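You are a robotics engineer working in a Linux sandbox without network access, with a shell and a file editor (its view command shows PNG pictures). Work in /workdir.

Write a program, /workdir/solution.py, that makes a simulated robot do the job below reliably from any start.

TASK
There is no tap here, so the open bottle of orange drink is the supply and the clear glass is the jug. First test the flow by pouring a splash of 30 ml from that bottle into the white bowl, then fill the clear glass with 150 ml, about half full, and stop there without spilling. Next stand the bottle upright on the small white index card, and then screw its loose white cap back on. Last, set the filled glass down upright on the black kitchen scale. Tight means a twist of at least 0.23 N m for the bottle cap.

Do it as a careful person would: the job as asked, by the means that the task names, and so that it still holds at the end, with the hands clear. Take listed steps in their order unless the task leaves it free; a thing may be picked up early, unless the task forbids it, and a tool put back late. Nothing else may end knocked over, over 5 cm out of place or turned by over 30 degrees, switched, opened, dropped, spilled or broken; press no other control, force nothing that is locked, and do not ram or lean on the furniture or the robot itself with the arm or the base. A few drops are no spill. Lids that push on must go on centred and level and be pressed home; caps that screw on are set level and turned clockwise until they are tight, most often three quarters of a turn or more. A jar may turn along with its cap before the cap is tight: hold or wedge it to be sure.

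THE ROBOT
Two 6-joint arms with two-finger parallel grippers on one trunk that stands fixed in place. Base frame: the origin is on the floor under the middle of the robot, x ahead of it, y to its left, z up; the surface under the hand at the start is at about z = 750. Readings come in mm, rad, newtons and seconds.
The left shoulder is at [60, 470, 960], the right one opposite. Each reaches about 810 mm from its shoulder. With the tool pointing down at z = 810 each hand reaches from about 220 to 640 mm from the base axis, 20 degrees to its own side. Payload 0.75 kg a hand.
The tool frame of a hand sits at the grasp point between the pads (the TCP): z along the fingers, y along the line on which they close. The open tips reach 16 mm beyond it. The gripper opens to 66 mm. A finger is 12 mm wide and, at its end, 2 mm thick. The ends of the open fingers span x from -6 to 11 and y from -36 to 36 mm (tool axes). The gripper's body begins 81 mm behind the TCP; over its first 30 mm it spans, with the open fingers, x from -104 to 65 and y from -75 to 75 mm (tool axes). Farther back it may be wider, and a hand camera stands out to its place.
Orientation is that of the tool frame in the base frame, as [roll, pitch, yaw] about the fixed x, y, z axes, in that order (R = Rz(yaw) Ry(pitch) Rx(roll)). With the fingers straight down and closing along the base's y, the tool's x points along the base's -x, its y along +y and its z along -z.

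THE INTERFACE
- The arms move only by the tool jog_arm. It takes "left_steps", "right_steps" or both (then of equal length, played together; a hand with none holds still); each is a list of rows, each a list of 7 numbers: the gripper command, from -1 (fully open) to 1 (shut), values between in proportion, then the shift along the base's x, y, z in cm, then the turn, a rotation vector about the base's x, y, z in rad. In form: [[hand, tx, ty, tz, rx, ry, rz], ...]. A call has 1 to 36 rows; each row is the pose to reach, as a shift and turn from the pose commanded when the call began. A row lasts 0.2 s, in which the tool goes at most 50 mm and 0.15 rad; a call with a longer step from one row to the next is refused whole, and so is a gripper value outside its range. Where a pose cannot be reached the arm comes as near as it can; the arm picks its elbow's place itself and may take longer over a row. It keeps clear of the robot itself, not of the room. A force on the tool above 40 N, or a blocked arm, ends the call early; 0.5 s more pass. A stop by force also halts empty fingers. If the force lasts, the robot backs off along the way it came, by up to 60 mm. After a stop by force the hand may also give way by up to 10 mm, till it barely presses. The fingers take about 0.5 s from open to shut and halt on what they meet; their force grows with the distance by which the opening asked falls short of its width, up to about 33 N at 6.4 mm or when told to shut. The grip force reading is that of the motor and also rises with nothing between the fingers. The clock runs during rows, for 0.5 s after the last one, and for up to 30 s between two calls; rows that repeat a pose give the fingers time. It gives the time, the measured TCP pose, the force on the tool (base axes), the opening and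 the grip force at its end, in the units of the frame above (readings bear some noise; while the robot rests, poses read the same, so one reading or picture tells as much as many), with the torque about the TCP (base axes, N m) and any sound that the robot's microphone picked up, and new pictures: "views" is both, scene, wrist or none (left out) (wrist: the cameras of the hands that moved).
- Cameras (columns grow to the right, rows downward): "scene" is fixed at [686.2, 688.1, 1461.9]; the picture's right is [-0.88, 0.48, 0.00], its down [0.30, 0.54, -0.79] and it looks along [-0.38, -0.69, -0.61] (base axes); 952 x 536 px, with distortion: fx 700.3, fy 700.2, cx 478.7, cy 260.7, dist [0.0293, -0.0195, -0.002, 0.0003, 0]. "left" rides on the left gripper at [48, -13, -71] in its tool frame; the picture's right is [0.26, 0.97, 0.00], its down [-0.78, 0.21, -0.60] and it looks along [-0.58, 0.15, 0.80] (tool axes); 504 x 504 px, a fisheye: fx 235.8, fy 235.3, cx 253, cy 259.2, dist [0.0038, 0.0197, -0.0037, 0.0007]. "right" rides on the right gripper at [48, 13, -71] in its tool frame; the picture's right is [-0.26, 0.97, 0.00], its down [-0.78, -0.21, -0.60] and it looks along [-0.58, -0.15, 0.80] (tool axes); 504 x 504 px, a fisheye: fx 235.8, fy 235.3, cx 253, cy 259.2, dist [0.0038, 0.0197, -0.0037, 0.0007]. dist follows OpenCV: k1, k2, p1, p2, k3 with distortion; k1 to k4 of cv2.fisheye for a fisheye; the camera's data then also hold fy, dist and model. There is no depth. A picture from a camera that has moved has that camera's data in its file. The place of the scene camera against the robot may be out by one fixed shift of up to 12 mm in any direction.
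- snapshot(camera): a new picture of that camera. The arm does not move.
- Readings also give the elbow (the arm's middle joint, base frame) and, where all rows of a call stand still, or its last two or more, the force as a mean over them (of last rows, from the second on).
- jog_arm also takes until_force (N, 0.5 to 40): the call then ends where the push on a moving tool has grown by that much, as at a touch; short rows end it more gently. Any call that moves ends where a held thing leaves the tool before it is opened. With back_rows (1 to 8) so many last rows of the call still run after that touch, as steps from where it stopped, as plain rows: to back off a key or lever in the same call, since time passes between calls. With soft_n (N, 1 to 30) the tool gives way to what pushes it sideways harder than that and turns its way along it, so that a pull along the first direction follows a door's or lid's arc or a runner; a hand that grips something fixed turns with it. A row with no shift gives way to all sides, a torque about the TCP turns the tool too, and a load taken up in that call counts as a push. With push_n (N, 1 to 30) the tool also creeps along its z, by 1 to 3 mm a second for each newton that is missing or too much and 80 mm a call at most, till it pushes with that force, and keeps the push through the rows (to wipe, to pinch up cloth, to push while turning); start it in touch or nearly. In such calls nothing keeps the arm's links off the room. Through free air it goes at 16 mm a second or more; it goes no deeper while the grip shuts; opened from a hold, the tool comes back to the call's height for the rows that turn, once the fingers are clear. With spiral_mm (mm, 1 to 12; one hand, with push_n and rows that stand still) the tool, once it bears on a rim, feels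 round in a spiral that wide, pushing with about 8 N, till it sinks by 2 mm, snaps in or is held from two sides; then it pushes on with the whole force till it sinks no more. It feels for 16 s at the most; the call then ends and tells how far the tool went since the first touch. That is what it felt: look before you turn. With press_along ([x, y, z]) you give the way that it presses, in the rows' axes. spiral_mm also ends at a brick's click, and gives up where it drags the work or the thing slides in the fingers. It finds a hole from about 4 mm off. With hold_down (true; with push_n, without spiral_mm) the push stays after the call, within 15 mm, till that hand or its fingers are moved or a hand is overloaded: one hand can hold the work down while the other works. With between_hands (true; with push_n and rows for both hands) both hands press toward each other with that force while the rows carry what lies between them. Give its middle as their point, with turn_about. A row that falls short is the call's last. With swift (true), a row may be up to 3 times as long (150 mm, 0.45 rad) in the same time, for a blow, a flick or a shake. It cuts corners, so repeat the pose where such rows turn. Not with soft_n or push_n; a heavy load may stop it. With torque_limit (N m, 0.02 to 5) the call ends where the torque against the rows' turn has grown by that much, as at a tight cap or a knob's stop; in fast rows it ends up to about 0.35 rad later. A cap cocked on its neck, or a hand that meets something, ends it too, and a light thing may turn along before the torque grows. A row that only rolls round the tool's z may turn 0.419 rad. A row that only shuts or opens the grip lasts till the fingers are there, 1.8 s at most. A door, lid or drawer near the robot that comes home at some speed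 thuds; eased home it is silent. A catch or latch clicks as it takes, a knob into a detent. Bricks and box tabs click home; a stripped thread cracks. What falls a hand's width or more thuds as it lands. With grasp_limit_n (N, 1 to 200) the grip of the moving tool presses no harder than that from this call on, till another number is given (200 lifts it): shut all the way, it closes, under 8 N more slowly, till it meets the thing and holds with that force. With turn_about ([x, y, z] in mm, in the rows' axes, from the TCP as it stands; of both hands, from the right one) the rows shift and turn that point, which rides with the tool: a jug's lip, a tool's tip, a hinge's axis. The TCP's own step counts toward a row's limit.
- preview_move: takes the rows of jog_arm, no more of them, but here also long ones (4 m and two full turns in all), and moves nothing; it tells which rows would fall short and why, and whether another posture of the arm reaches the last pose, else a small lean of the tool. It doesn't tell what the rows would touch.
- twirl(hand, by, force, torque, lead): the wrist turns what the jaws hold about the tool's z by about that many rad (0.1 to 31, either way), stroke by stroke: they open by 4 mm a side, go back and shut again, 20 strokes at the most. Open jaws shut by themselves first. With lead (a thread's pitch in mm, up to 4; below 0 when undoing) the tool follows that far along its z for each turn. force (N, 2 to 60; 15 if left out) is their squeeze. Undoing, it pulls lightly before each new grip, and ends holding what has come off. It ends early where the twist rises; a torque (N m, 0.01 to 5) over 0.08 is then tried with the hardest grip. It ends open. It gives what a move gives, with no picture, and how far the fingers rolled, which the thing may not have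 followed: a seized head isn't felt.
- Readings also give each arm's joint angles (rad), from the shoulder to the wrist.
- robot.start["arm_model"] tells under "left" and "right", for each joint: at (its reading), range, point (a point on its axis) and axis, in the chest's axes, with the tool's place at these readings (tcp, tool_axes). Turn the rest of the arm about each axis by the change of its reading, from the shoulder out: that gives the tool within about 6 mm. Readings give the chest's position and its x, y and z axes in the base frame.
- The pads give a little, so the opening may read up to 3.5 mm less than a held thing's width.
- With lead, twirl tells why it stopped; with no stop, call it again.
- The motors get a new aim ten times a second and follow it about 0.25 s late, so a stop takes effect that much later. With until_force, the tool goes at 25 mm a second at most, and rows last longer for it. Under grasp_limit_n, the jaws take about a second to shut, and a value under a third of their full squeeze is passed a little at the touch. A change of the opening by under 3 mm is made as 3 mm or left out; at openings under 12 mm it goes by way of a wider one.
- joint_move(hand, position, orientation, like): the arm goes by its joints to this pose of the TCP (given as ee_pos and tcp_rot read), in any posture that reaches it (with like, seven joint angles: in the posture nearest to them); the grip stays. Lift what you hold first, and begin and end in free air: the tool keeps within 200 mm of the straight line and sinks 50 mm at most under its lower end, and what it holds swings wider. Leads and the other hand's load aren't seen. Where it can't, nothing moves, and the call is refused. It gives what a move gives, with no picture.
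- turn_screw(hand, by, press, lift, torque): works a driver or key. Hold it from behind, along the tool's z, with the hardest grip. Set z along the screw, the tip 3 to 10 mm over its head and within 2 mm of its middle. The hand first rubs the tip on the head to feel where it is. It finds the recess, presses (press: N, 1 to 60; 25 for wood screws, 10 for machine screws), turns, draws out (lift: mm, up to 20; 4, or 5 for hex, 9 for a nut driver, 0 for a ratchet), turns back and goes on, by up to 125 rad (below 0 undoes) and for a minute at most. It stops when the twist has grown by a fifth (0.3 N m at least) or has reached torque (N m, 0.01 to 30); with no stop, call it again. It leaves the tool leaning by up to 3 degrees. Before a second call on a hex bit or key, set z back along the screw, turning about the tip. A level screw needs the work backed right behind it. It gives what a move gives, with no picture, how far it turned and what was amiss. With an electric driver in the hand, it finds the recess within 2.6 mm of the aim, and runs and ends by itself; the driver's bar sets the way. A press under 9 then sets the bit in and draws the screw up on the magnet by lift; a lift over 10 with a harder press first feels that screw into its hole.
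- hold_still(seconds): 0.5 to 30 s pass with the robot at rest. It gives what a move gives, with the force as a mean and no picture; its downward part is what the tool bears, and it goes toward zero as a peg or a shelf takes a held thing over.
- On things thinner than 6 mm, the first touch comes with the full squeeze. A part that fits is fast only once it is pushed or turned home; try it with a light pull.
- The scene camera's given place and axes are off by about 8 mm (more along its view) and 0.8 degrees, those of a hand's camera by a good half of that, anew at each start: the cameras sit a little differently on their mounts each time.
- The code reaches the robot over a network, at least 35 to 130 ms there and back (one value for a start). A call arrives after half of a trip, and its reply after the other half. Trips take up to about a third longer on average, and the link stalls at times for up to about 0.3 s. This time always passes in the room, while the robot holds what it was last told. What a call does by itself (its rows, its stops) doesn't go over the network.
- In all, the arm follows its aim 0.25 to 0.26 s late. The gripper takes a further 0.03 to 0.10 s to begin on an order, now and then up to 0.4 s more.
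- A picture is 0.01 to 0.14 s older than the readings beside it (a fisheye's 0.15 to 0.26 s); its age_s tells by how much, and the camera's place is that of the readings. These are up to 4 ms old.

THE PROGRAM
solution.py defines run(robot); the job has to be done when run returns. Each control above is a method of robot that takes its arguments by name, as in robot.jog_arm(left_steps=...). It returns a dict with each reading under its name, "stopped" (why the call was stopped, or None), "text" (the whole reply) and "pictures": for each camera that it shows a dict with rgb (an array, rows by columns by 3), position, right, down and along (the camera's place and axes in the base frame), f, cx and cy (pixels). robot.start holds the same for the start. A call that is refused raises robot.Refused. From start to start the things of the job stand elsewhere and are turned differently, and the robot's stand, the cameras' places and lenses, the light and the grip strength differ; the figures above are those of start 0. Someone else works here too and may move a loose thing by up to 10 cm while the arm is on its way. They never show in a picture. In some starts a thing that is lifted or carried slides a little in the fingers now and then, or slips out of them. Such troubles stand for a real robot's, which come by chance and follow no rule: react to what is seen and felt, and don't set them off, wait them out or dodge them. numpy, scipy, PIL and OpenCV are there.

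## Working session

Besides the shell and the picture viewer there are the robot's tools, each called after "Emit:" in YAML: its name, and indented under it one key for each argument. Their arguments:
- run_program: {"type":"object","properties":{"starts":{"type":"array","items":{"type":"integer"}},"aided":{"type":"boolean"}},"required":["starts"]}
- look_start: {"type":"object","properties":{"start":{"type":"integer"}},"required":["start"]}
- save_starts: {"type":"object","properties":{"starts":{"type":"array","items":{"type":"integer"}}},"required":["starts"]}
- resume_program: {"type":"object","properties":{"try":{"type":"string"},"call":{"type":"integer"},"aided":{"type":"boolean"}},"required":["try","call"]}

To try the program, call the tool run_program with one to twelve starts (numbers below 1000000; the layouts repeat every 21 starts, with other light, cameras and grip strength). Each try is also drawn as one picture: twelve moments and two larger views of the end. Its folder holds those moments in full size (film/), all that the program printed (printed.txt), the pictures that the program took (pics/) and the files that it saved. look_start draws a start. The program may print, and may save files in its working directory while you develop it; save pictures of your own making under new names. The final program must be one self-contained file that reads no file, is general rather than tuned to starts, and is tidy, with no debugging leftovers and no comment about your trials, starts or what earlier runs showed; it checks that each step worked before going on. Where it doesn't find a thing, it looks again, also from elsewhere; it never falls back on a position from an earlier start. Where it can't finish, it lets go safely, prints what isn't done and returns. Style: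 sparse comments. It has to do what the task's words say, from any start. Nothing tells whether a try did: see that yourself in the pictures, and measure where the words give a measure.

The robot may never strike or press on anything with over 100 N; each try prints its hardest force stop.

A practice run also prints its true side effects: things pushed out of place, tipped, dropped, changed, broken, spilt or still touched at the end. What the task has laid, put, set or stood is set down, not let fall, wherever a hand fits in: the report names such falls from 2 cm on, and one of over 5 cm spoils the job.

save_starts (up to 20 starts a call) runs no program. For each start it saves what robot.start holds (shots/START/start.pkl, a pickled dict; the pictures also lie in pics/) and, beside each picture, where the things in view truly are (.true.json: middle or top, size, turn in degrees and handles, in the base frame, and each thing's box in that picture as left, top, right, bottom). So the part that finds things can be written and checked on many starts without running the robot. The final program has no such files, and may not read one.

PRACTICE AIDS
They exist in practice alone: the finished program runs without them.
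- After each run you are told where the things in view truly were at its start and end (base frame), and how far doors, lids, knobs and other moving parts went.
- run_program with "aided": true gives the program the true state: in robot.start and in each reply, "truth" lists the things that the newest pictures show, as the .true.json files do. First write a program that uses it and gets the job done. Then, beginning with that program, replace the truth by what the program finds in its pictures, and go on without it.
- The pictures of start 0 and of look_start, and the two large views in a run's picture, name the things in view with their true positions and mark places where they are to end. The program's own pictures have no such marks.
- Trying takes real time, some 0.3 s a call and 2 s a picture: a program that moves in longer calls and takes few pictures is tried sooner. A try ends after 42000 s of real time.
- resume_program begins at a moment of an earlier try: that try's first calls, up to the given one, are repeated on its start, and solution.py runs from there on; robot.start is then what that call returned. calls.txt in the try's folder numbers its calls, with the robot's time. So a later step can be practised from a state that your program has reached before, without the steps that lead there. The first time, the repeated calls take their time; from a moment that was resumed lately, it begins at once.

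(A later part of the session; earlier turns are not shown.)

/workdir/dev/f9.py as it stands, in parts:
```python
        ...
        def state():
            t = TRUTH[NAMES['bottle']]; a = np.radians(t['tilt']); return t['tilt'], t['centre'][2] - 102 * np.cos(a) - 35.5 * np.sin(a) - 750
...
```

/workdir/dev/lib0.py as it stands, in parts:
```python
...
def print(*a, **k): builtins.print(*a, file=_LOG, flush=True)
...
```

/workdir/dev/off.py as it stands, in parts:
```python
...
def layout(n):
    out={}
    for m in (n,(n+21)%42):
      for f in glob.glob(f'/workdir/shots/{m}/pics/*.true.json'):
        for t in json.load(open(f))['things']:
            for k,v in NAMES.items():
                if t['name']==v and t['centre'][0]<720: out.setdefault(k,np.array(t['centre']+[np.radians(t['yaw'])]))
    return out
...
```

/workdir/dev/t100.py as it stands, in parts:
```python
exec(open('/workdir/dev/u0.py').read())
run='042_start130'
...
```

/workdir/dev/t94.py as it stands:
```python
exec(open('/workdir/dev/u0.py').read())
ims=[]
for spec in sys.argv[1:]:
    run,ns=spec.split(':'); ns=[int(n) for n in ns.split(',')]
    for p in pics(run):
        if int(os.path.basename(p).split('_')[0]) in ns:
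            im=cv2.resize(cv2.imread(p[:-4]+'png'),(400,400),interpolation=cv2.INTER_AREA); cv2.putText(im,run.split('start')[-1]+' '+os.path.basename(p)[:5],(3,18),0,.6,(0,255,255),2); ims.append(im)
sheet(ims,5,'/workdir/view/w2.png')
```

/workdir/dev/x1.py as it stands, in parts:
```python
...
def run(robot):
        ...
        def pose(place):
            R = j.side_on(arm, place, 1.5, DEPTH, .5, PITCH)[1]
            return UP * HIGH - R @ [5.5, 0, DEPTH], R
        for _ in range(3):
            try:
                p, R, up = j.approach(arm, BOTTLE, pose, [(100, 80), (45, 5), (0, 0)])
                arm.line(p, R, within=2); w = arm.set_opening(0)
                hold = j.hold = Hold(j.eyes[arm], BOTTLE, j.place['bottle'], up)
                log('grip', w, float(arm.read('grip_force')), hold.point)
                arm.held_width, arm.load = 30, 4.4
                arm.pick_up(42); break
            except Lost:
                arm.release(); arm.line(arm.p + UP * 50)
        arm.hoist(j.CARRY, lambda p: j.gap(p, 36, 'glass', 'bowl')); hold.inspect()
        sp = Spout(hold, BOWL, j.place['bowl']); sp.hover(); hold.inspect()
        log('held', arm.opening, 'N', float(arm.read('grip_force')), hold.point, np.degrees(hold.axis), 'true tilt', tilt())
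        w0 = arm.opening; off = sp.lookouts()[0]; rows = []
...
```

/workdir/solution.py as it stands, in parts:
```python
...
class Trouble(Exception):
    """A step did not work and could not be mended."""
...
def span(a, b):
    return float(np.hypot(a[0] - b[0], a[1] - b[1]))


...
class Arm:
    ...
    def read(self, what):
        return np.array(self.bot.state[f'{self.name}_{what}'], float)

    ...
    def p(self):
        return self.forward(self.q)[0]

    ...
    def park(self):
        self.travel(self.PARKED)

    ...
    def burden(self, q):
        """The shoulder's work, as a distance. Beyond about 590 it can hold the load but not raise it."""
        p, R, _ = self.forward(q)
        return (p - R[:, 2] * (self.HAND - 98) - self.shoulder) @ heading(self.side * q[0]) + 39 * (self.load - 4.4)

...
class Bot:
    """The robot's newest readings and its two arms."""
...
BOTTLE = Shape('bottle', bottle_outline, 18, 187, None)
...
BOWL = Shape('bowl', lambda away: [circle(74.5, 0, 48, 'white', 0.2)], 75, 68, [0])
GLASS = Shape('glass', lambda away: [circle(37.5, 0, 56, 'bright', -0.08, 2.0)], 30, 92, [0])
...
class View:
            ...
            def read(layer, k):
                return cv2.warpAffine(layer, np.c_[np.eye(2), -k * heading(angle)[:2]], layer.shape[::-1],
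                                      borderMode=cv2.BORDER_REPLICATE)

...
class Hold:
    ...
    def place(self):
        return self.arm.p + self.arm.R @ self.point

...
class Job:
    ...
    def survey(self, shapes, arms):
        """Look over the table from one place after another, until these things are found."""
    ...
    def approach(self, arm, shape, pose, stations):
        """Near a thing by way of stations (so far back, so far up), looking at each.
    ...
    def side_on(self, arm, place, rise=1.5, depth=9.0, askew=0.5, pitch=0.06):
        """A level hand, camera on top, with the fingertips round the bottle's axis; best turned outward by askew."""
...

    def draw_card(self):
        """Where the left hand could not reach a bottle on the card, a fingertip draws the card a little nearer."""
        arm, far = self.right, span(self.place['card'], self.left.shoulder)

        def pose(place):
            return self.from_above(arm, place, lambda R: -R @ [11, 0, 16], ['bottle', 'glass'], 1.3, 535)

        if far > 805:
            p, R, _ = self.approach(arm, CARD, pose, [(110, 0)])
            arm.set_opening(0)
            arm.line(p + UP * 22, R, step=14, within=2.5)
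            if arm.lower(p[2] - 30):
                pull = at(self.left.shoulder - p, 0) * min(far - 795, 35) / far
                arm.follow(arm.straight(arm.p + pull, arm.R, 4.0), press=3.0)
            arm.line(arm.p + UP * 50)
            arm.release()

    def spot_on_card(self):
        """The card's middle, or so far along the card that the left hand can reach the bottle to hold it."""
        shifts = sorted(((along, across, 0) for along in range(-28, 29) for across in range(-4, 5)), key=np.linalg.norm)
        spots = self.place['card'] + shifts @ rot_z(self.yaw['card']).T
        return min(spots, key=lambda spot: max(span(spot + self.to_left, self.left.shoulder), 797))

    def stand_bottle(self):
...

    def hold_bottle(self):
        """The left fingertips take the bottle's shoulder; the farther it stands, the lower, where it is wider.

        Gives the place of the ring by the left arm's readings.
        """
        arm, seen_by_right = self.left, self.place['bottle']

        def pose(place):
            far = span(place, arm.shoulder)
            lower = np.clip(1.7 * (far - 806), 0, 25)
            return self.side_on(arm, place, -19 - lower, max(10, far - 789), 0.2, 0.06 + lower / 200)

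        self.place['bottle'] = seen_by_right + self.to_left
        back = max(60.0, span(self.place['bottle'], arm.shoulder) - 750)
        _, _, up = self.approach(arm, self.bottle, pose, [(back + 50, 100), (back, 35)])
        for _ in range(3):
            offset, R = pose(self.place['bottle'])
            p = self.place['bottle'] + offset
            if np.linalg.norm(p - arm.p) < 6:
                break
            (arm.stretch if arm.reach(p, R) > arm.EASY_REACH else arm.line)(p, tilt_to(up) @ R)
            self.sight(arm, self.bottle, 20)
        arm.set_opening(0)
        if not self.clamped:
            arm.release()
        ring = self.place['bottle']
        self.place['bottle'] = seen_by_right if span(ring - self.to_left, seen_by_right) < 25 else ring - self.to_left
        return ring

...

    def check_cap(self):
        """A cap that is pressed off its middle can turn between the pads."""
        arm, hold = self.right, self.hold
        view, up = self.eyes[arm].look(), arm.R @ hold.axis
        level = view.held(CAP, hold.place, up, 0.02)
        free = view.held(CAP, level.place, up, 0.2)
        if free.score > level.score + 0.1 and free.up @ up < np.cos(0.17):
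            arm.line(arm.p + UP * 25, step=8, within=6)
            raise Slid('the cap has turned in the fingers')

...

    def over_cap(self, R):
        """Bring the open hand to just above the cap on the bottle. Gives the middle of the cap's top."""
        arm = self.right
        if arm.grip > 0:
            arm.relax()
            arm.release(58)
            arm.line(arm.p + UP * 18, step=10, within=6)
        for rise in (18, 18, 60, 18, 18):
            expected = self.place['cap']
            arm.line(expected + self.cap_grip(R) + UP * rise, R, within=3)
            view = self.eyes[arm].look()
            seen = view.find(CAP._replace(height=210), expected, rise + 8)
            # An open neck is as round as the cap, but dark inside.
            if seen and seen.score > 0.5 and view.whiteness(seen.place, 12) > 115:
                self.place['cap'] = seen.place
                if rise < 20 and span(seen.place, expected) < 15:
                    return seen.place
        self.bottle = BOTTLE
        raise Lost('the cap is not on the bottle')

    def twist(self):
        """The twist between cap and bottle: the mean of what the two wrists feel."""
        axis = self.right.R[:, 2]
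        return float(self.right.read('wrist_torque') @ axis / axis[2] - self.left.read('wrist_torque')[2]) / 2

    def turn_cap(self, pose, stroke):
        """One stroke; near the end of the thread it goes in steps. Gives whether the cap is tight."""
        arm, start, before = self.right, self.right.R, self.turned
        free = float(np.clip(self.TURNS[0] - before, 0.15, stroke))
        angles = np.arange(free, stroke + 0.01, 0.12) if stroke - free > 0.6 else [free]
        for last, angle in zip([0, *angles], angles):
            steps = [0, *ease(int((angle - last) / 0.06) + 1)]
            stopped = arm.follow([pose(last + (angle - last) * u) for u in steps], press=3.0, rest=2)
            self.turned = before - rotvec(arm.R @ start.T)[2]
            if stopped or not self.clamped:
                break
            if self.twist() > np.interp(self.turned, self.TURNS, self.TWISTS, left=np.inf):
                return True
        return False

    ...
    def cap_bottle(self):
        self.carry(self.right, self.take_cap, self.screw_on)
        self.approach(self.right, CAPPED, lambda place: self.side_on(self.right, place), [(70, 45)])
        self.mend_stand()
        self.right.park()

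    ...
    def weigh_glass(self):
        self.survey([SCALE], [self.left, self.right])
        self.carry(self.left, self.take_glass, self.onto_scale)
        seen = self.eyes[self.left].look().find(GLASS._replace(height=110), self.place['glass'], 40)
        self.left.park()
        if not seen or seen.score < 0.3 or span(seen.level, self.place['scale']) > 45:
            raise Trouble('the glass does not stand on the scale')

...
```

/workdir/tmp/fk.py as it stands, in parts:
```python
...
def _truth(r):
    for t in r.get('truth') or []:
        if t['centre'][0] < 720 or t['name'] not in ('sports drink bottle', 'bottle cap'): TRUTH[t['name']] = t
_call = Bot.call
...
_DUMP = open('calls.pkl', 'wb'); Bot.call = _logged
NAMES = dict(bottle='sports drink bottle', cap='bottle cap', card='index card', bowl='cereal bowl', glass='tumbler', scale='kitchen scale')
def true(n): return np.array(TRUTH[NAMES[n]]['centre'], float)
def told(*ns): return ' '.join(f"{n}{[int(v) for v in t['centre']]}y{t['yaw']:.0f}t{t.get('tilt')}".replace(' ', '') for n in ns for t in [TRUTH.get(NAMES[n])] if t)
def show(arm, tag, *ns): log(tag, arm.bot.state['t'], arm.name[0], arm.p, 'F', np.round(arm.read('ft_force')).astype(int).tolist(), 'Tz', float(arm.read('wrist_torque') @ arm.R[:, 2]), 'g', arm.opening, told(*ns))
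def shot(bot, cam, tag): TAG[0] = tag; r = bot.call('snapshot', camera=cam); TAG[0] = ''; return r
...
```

View /workdir/view/w3.png

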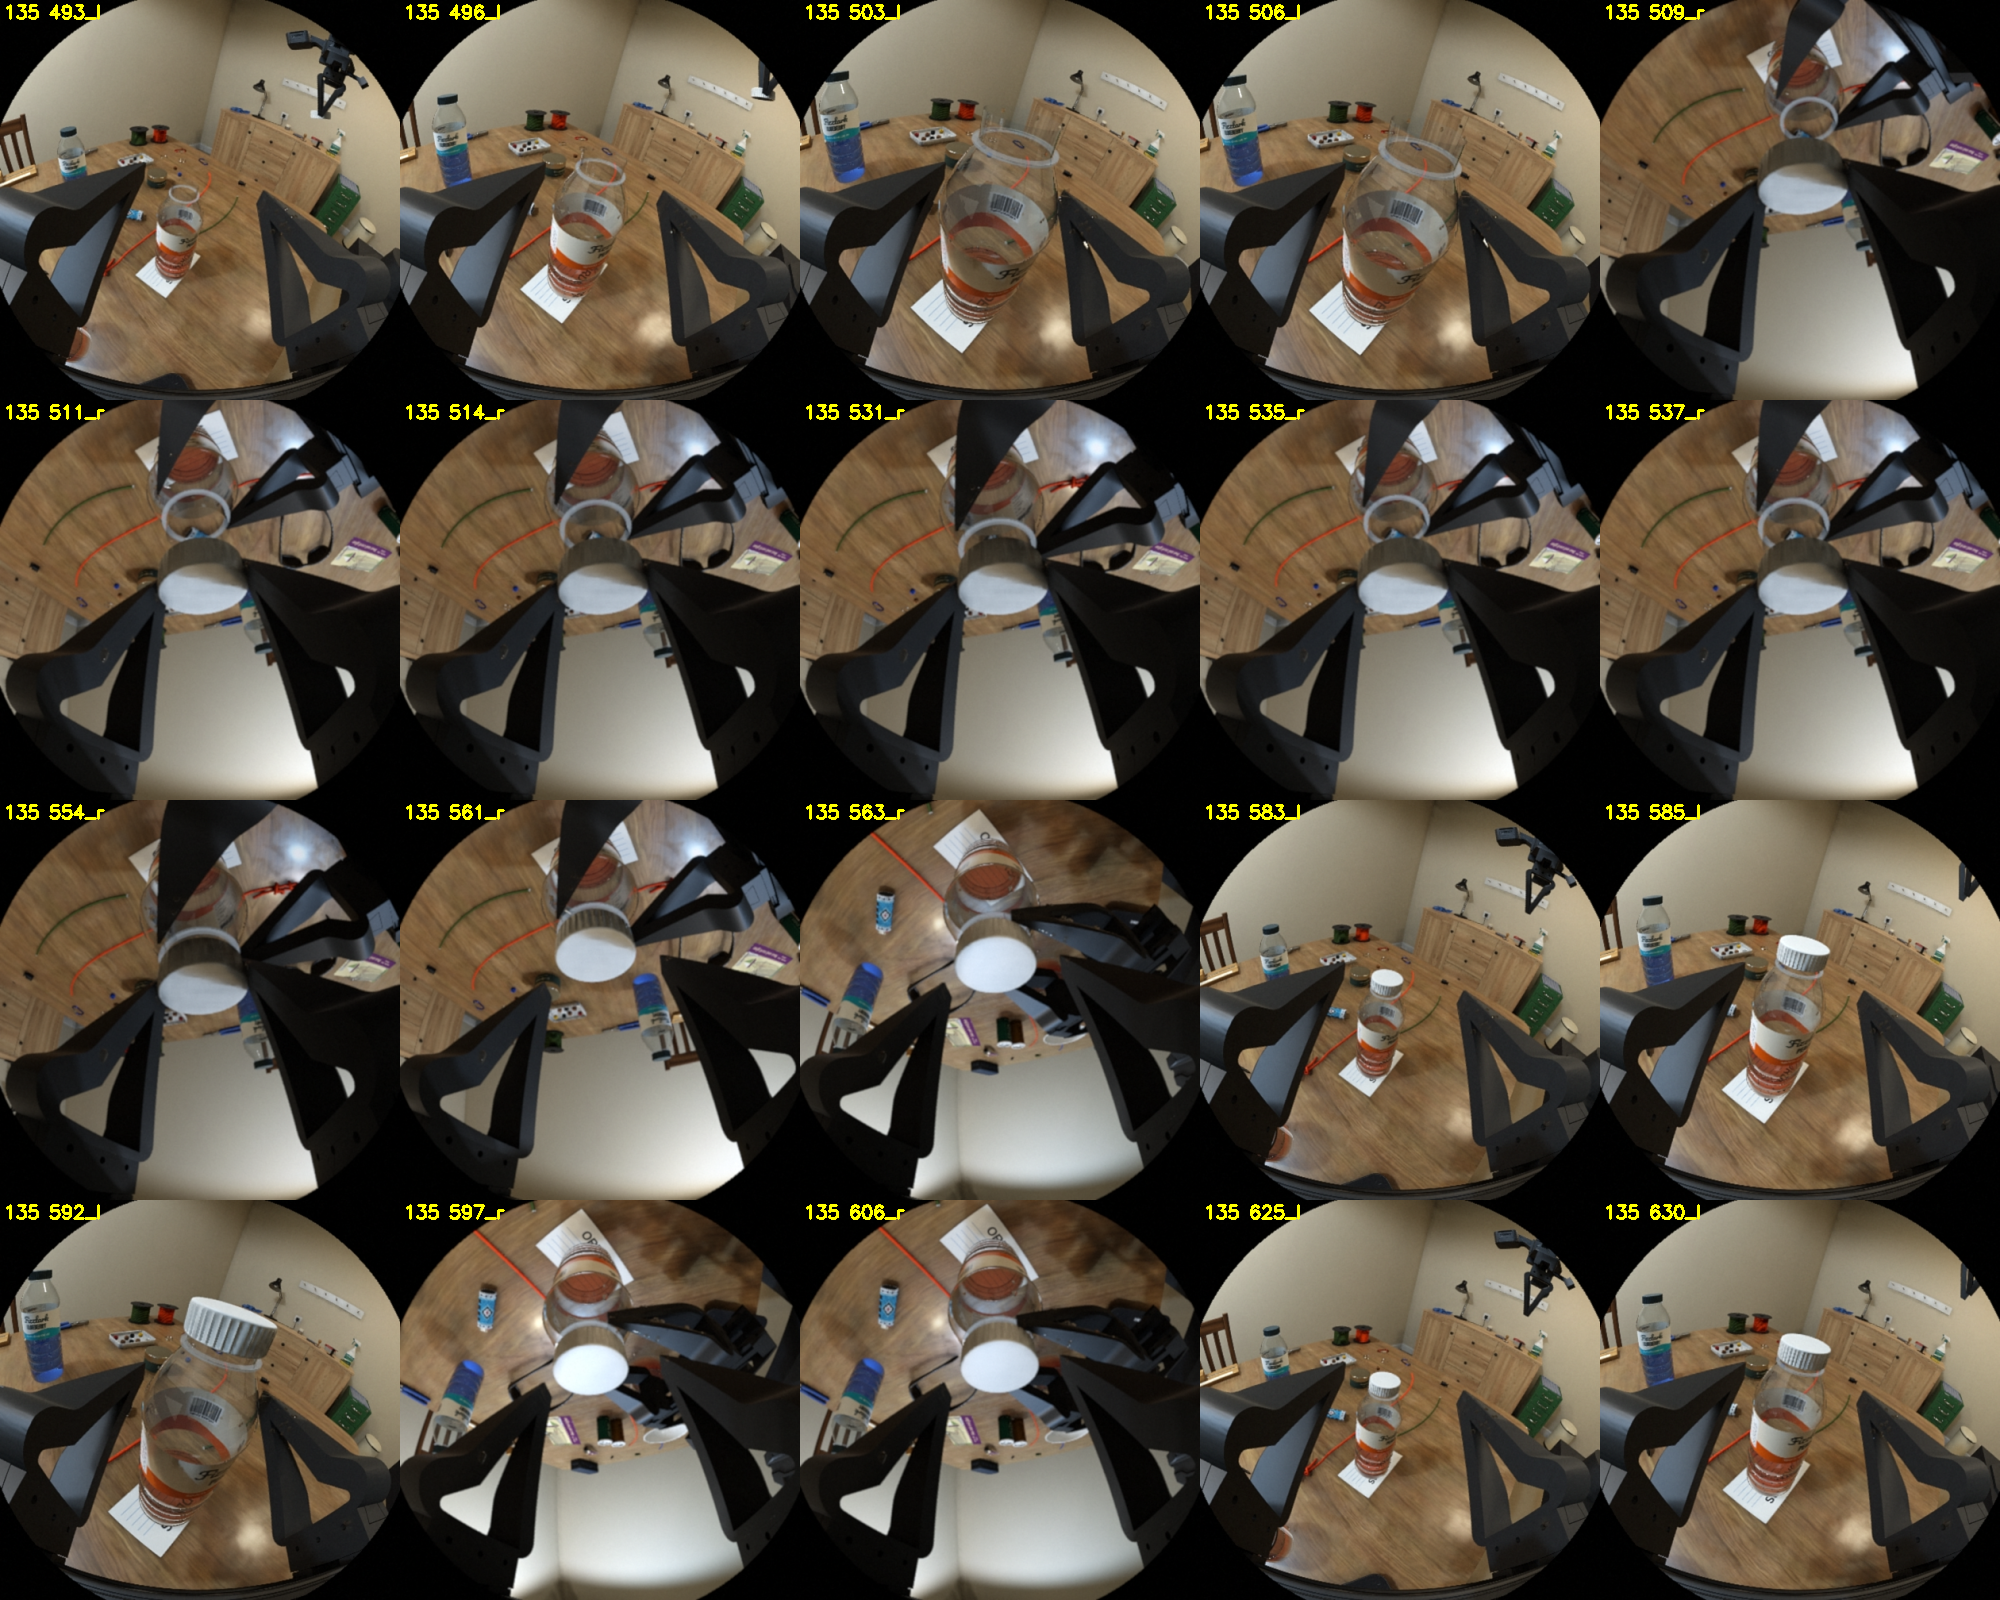

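View /workdir/view/w2.png

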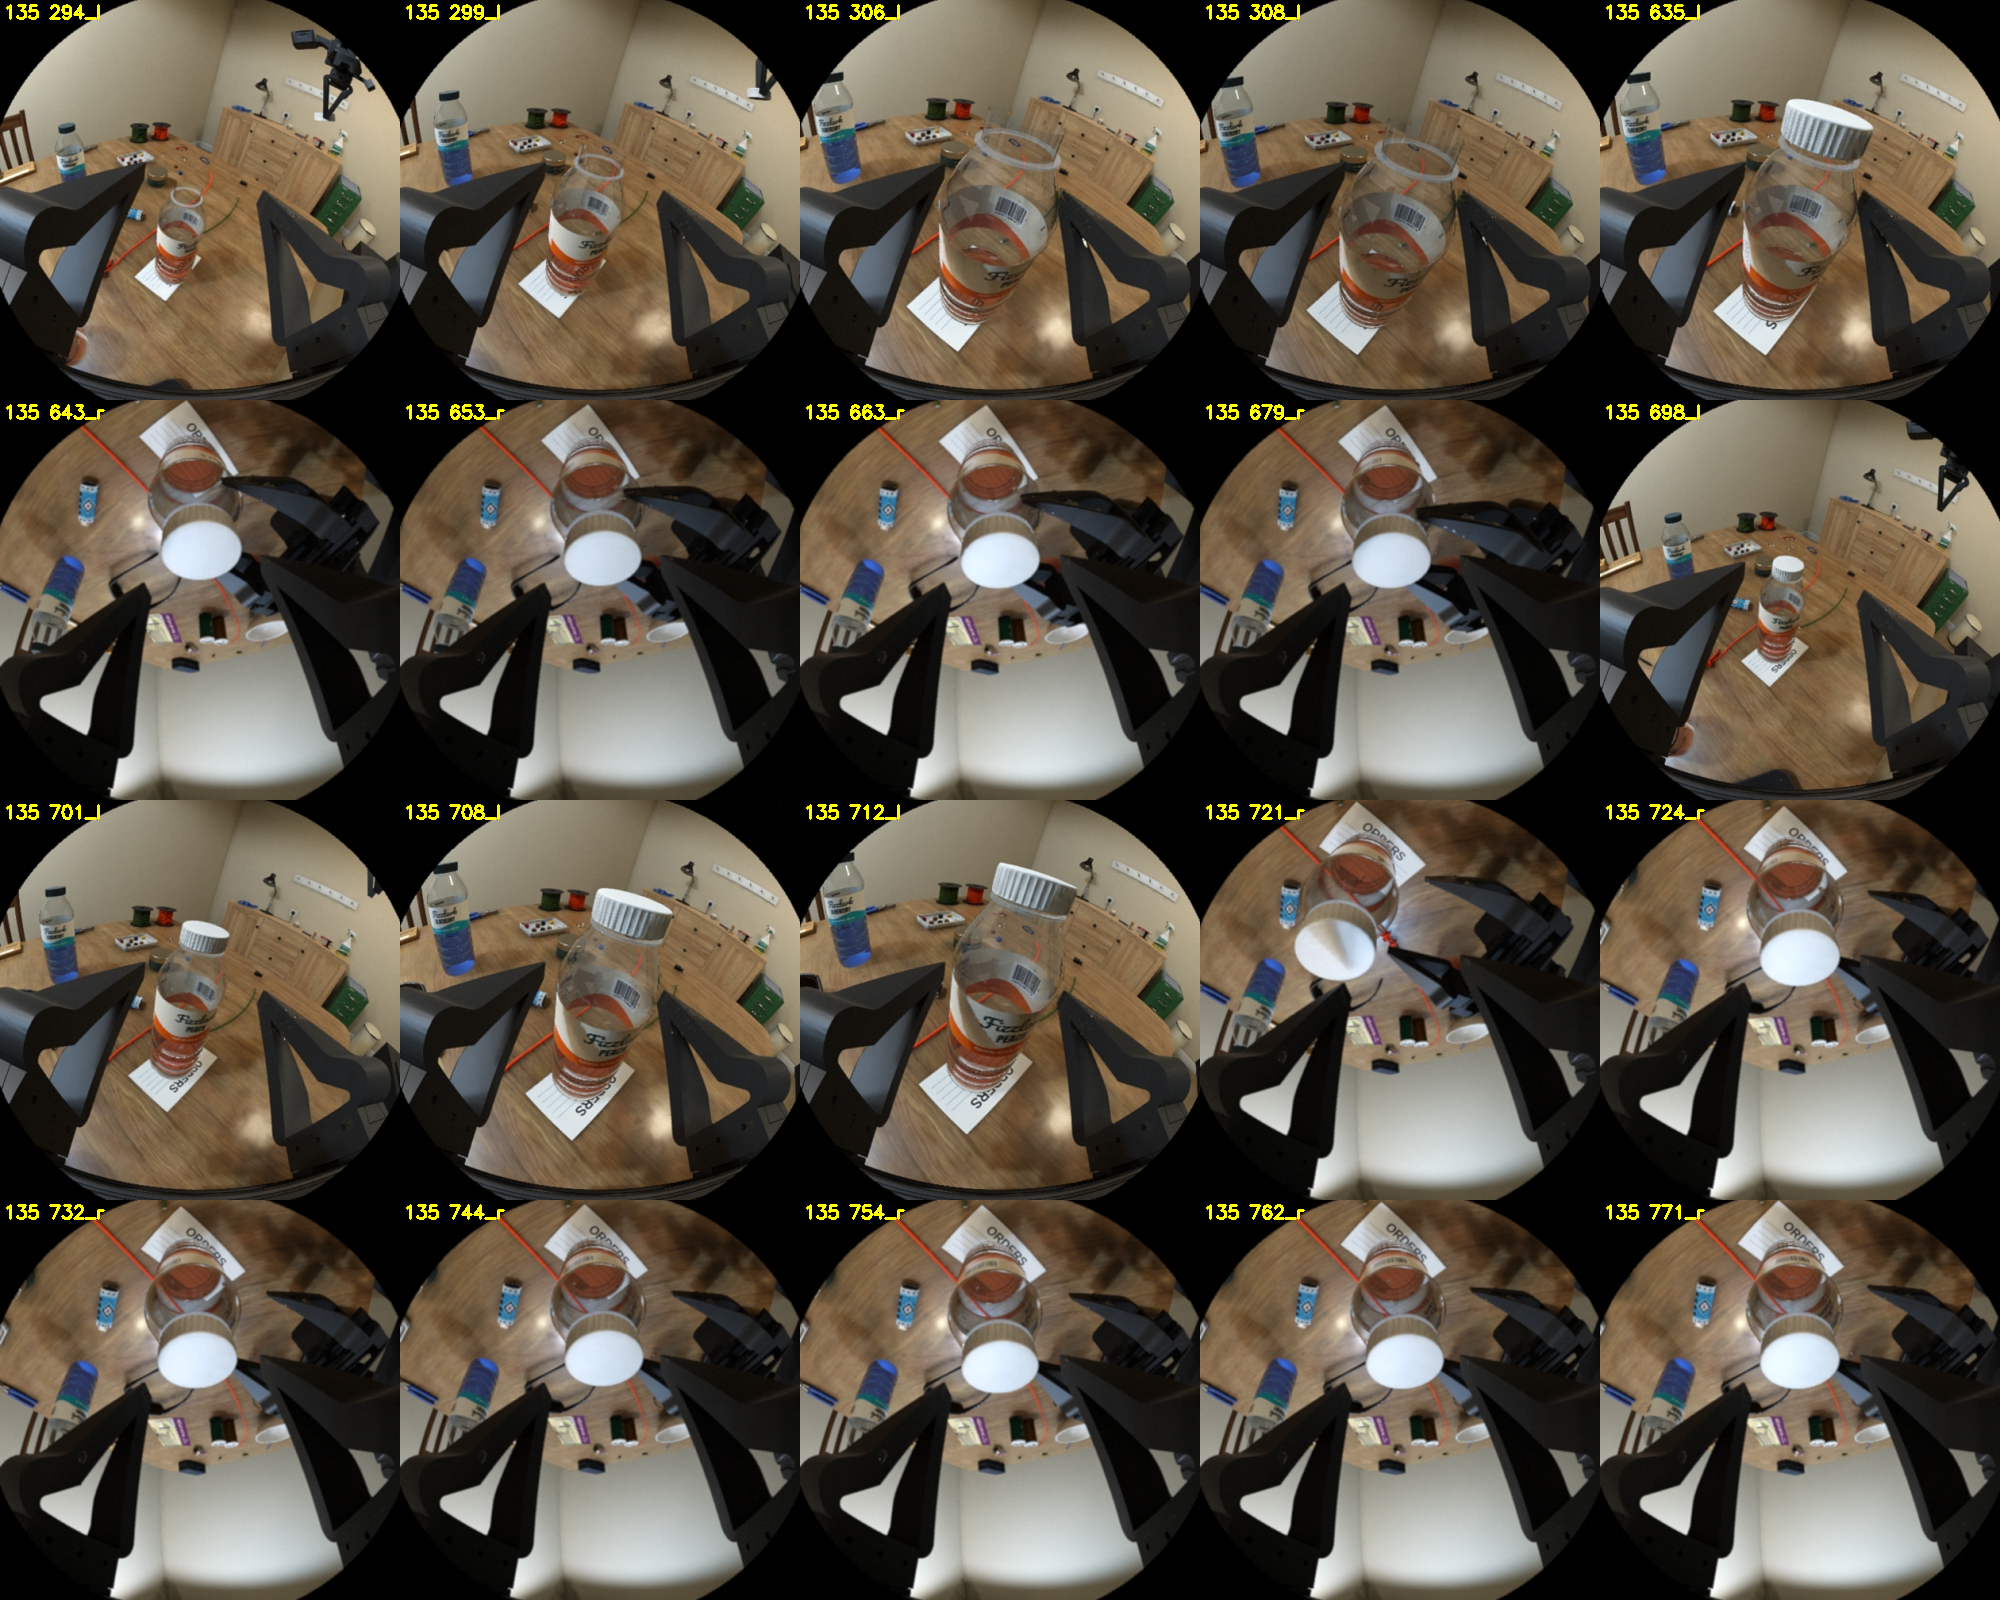

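```bash
cd /workdir; python3 dev/t94.py 042_start132:36,42,44,49,70,73,86,87,90,98,143,147,158,229,250,255,478,484,486,490,493,498,501,511,515,519,524,527,533,548; cat dev/x2.py; cat dev/build.py
```

```text
_job = run
def run(robot):
    if 'truth' not in robot.start:
        return _job(robot)
    out = open('log.txt', 'w')
    T = {}
    def note(r):
        for t in r.get('truth') or []:
            if t['centre'][0] < 720 or t['name'] != 'sports drink bottle': T[t['name']] = t
    note(robot.start)
    call = Bot.call
    def logged(self, control, **a):
        r = call(self, control, **a); note(r)
        if r.get('stopped'): log('STOP', r['stopped'][:70])
        return r
    Bot.call = logged
    j = Job(robot)
    def log(*a): print(round(j.bot.state['t']), *[np.round(x, 1) if isinstance(x, np.ndarray) else round(x, 2) if isinstance(x, float) else x for x in a], file=out, flush=True)
    b = lambda: ([round(v) for v in T['sports drink bottle']['centre']], T['sports drink bottle'].get('tilt'))
    import sys
    check = Job.check_bottle
    def lcheck(self, *a):
        try: check(self, *a)
        finally: log('check', sys._getframe(1).f_code.co_name, self.hold.point, self.left.opening)
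    Job.check_bottle = lcheck
    init = Trouble.__init__
    def linit(self, *a): log('TROUBLE', type(self).__name__, *a, *b()); init(self, *a)
    Trouble.__init__ = linit
    find = View.find
    def lfind(self, shape, near, radius):
        s = find(self, shape, near, radius)
        if shape.name == 'bottle' and j.hold and radius > 100: log('  find', radius, *([s.score, s.level] if s else []))
        return s
    View.find = lfind
    def dry(self, gauge): log('DRY', self.shape.name, *b()); return gauge.TARGET
    Spout.pour = dry
    try:
        j.pour(); log('DONE', *b())
    except Exception as t:
        log('ERR', repr(t))
import sys,glob
parts=sorted(glob.glob('/workdir/src/*.py'))
s='\n\n'.join(open(f).read() for f in parts)
if len(sys.argv)>1: s+=open('/workdir/dev/harness.py').read()+''.join(open(f).read() for f in sys.argv[1:])
compile(s,'solution.py','exec'); open('/workdir/solution.py','w').write(s); print(len(s.split('\n')),'lines')
```

View /workdir/view/w2.png

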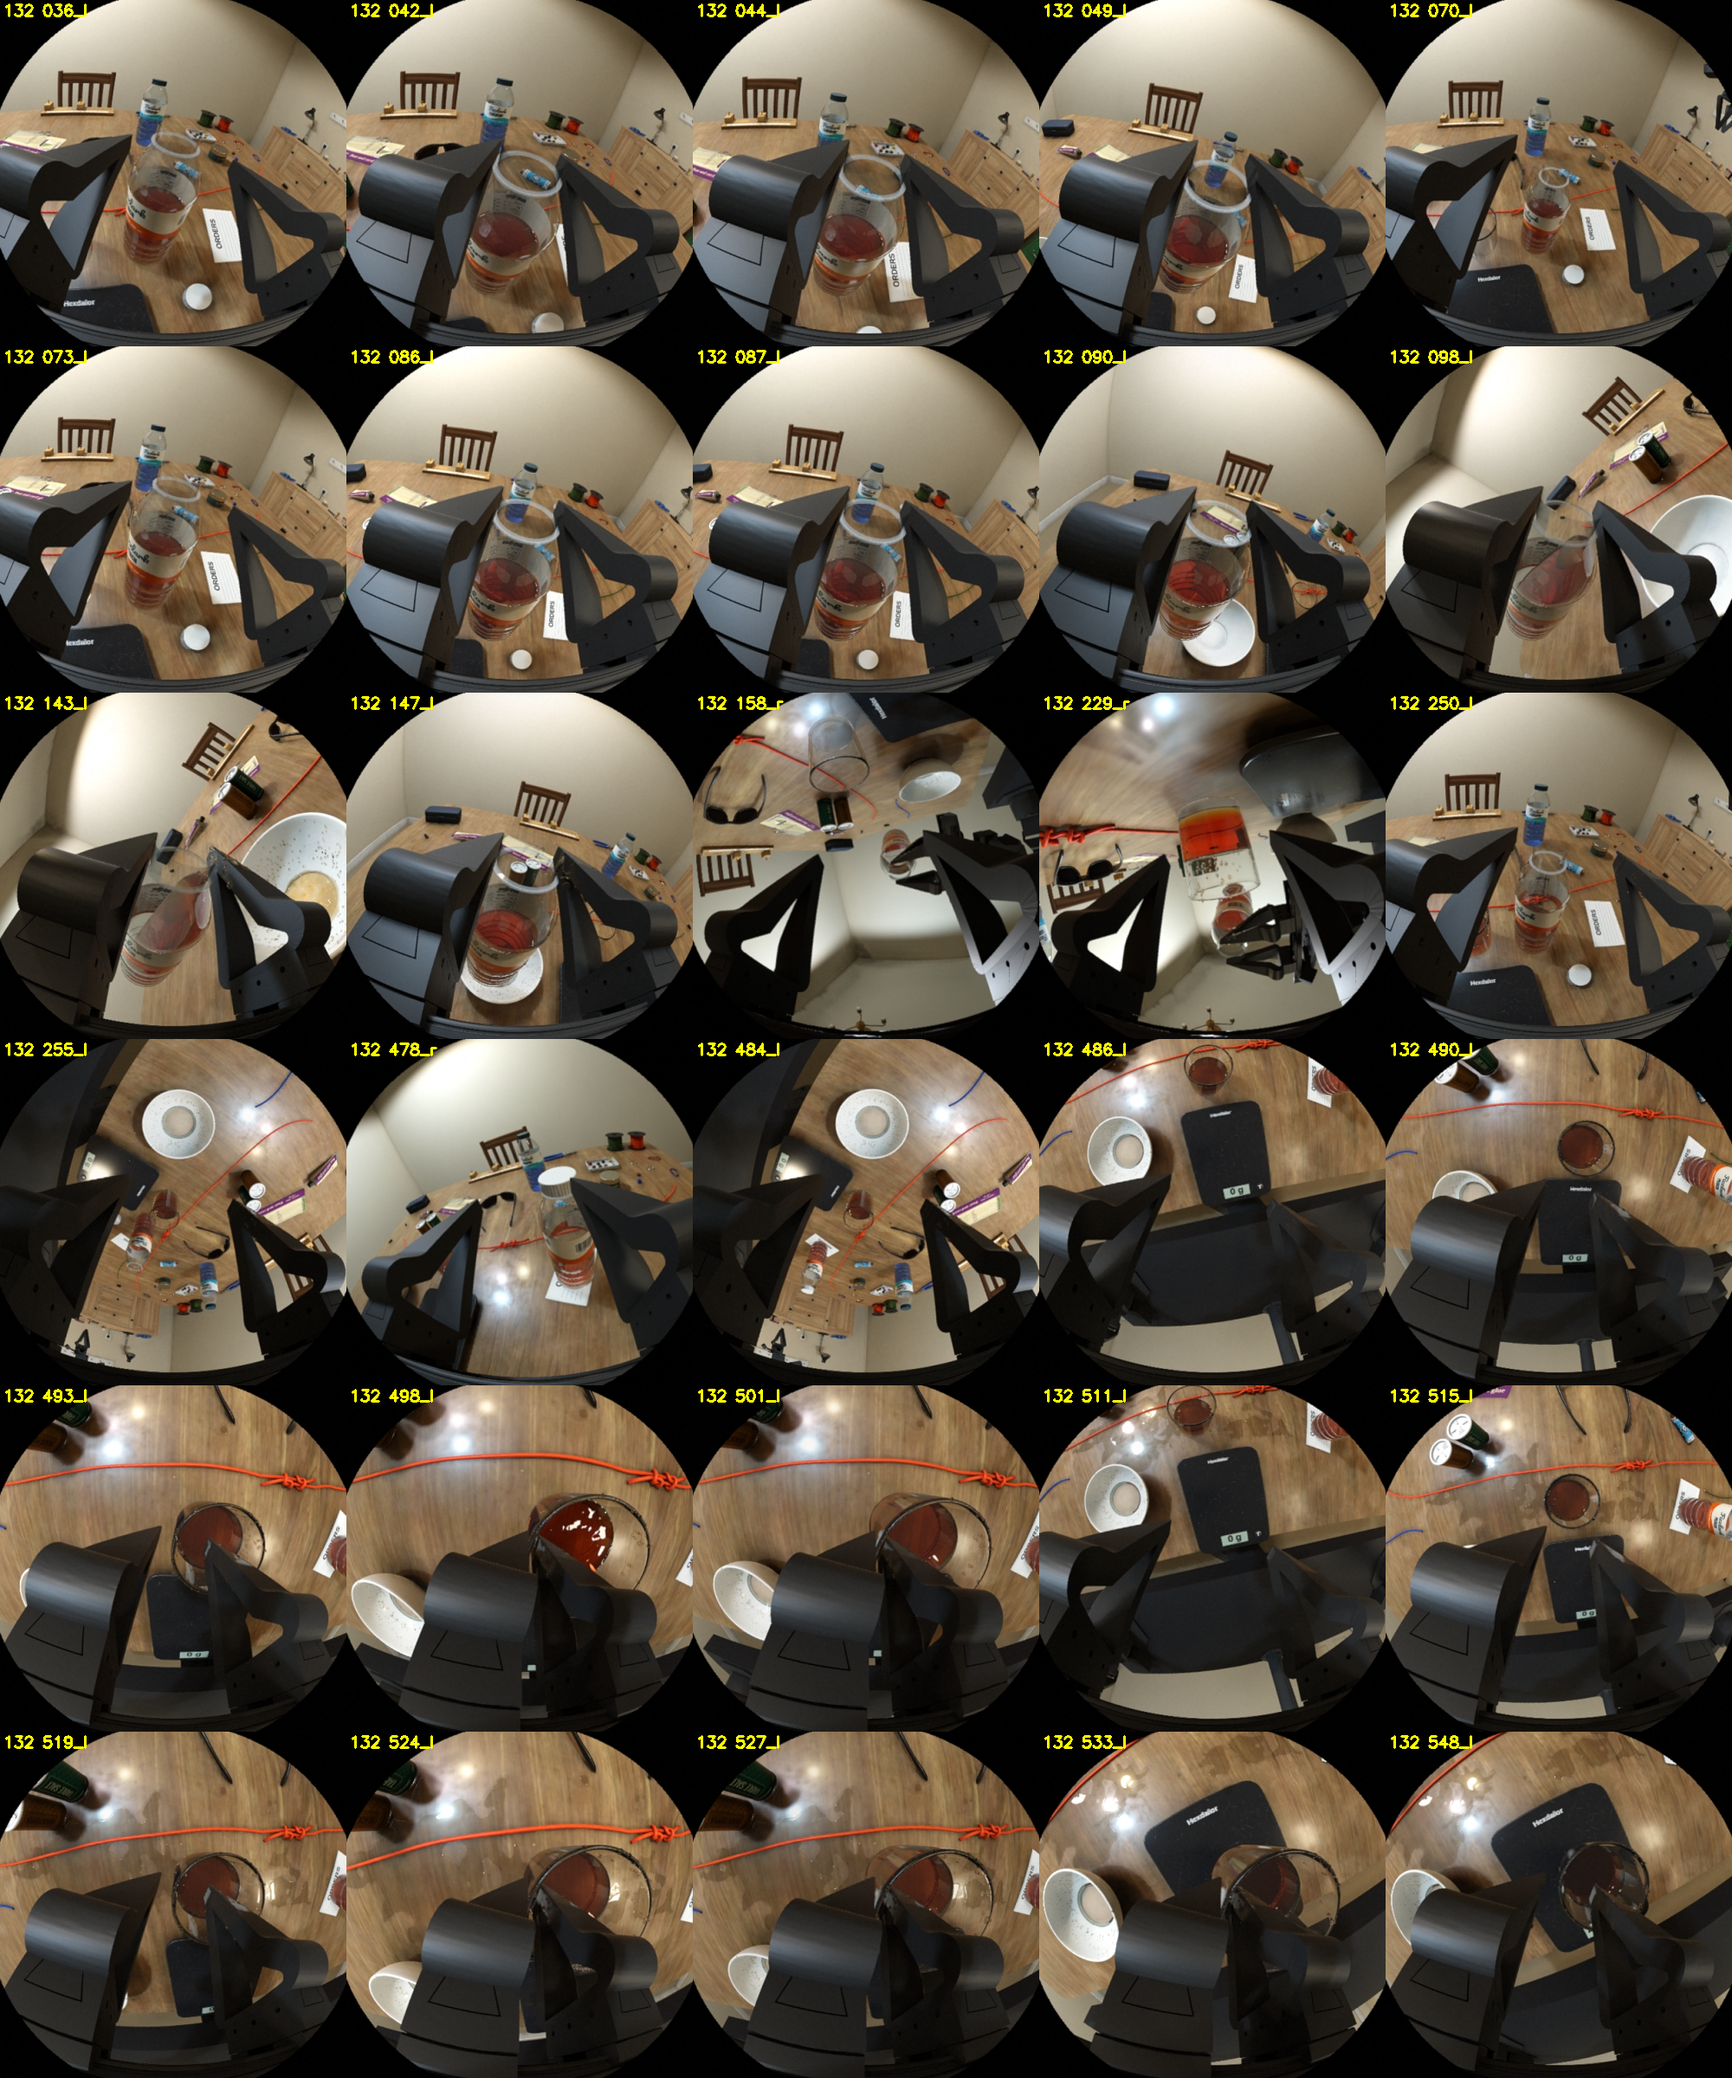

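```bash
cd /workdir
cat > dev/x3.py <<'E'


_job = run
def run(robot):
    if 'truth' not in robot.start:
        return _job(robot)
    import sys
    out = open('log.txt', 'w')
    T, last, on = {}, [0, 0], [False]
    def note(r):
        for t in r.get('truth') or []:
            if t['centre'][0] < 720: T[t['name']] = t
    note(robot.start)
    j = Job(robot)
    def log(*a): print(round(j.bot.state['t']), *[np.round(x, 1) if isinstance(x, np.ndarray) else round(x, 2) if isinstance(x, float) else x for x in a], file=out, flush=True)
    def tr(name):
        t = T.get(name)
        return t and ([round(v) for v in t['centre']], round(t['yaw']), round(span(t['centre'], j.left.shoulder)))
    b = lambda: ('B', tr('sports drink bottle'), 'cap', tr('bottle cap'))
    def who():
        f, names = sys._getframe(2), []
        for _ in range(9):
            if f and hasattr(Job, f.f_code.co_name): names.append(f.f_code.co_name)
            f = f and f.f_back
        return '<'.join(names[:2])
    call = Bot.call
    def logged(self, control, **a):
        r = call(self, control, **a); note(r)
        if r.get('stopped'): log('STOP', who(), r['stopped'][:70])
        L = j.left
        if on[0] == 'cap' and L.grip > 0 and (abs(L.opening - last[0]) > 0.4 or abs(L.p[2] - last[1]) > 1):
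            last[:] = L.opening, L.p[2]
            log('  L', who(), L.opening, 'z', float(L.p[2]), 'r', span(L.p, L.shoulder), 'F', L.read('ft_force'), 'g', float(L.read('grip_force')))
        if on[0] == 'glass' and L.held_width is not None:
            log('  G', who(), 'rise', float(L.p[2] - j.hold.origin[0][2]), 'burden', float(L.burden(L.q)), 'slide', j.hold.slide, tr('tumbler'))
        return r
    Bot.call = logged
    init = Trouble.__init__
    def linit(self, *a): log('TROUBLE', type(self).__name__, *a, *b()); init(self, *a)
    Trouble.__init__ = linit
    def wrap(name, extra=lambda: ()):
        f = getattr(Job, name)
        def g(self, *a):
            r = None
            try:
                r = f(self, *a); return r
            finally: log(name, r, *extra())
        setattr(Job, name, g)
    wrap('draw_card', lambda: (tr('index card'), j.place['card']))
    wrap('spot_on_card', lambda: (tr('index card'), j.place['card'], j.to_left))
    wrap('on_card', lambda: (tr('index card'), *b()))
    wrap('hold_bottle', lambda: (j.left.opening, *b()))
    wrap('check_cap', lambda: (j.hold.place, *b()))
    wrap('turn_cap', lambda: (j.turned, j.twist(), j.left.opening))
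    wrap('over_cap', b)
    try:
        j.right.park()
        j.survey([BOTTLE, BOWL, GLASS], [j.left, j.right])
        j.approach(j.left, BOTTLE, lambda place: j.side_on(j.left, place), [(100, 80), (70, 45)])
        j.left.park()
        log('card', tr('index card'))
        j.stand_bottle(); on[0] = 'cap'
        j.cap_bottle(); on[0] = 'glass'
        log('CAPPED', *b(), tr('index card'))
        j.weigh_glass(); log('DONE', tr('tumbler'), tr('kitchen scale'))
    except Exception as t:
        log('ERR', repr(t))
E
python3 dev/build.py; cat dev/x3.py >> solution.py; python3 -c "compile(open('solution.py').read(),'s','exec')"; python3 - <<'E'
exec(open('/workdir/dev/u0.py').read())
for n in range(21):
    L=layout(n); s=np.array([60,470.]); r=np.array([60,-470.])
    print(n,[m for m in range(129,160) if m%21==n],'card',L['card'][:2],round(np.degrees(L['card'][3])),'L',round(span(L['card'],s)),'R',round(span(L['card'],r)),'glass L',round(span(L['glass'],s)),'scale L',round(span(L['scale'],s)),'g-s',round(span(L['scale'],L['glass'])),'card-bottle',round(span(L['card'],L['bottle'])),'card-cap',round(span(L['card'],L['cap'])),'card-scale',round(span(L['card'],L['scale'])))
E
```

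```text
1654 lines
0 [147] card [ 471. -206.] 90 L 791 R 488 glass L 569 scale L 503 g-s 200 card-bottle 217 card-cap 147 card-scale 288
1 [148] card [ 480. -200.] -90 L 791 R 499 glass L 645 scale L 495 g-s 186 card-bottle 111 card-cap 117 card-scale 297
2 [149] card [ 496. -176.] -75 L 779 R 526 glass L 519 scale L 486 g-s 181 card-bottle 149 card-cap 144 card-scale 294
3 [129, 150] card [ 527. -141.] 92 L 769 R 571 glass L 543 scale L 464 g-s 193 card-bottle 153 card-cap 140 card-scale 307
4 [130, 151] card [ 545. -216.] 94 L 840 R 547 glass L 628 scale L 544 g-s 196 card-bottle 149 card-cap 138 card-scale 297
5 [131, 152] card [ 501. -176.] -88 L 782 R 530 glass L 583 scale L 464 g-s 192 card-bottle 151 card-cap 148 card-scale 322
6 [132, 153] card [ 476. -203.] -16 L 791 R 494 glass L 579 scale L 474 g-s 172 card-bottle 168 card-cap 148 card-scale 317
7 [133, 154] card [ 532. -135.] 3 L 767 R 579 glass L 562 scale L 465 g-s 214 card-bottle 169 card-cap 139 card-scale 302
8 [134, 155] card [ 480. -200.] -90 L 791 R 499 glass L 629 scale L 516 g-s 165 card-bottle 107 card-cap 117 card-scale 275
9 [135, 156] card [ 547. -183.] 100 L 815 R 565 glass L 625 scale L 483 g-s 183 card-bottle 144 card-cap 149 card-scale 332
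10 [136, 157] card [ 530. -150.] -90 L 778 R 569 glass L 574 scale L 491 g-s 194 card-bottle 112 card-cap 117 card-scale 288
11 [137, 158] card [ 553. -183.] -96 L 818 R 570 glass L 612 scale L 517 g-s 155 card-bottle 177 card-cap 154 card-scale 302
12 [138, 159] card [ 476. -255.] -44 L 836 R 468 glass L 571 scale L 522 g-s 167 card-bottle 227 card-cap 150 card-scale 314
13 [139] card [ 477. -167.] -92 L 761 R 515 glass L 551 scale L 474 g-s 184 card-bottle 168 card-cap 124 card-scale 287
14 [140] card [ 476. -197.] -62 L 786 R 498 glass L 556 scale L 474 g-s 200 card-bottle 158 card-cap 144 card-scale 312
15 [141] card [ 480. -100.] -90 L 708 R 560 glass L 527 scale L 433 g-s 203 card-bottle 114 card-cap 117 card-scale 275
16 [142] card [ 480. -150.] -90 L 749 R 528 glass L 587 scale L 474 g-s 184 card-bottle 114 card-cap 117 card-scale 275
17 [143] card [ 525. -142.] -145 L 769 R 569 glass L 580 scale L 454 g-s 194 card-bottle 175 card-cap 139 card-scale 317
18 [144] card [ 480. -150.] -90 L 749 R 528 glass L 564 scale L 490 g-s 177 card-bottle 158 card-cap 117 card-scale 259
19 [145] card [ 480. -149.] 93 L 748 R 529 glass L 554 scale L 436 g-s 168 card-bottle 156 card-cap 148 card-scale 315
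20 [146] card [ 473. -246.] 152 L 827 R 470 glass L 599 scale L 517 g-s 209 card-bottle 218 card-cap 141 card-scale 309
```

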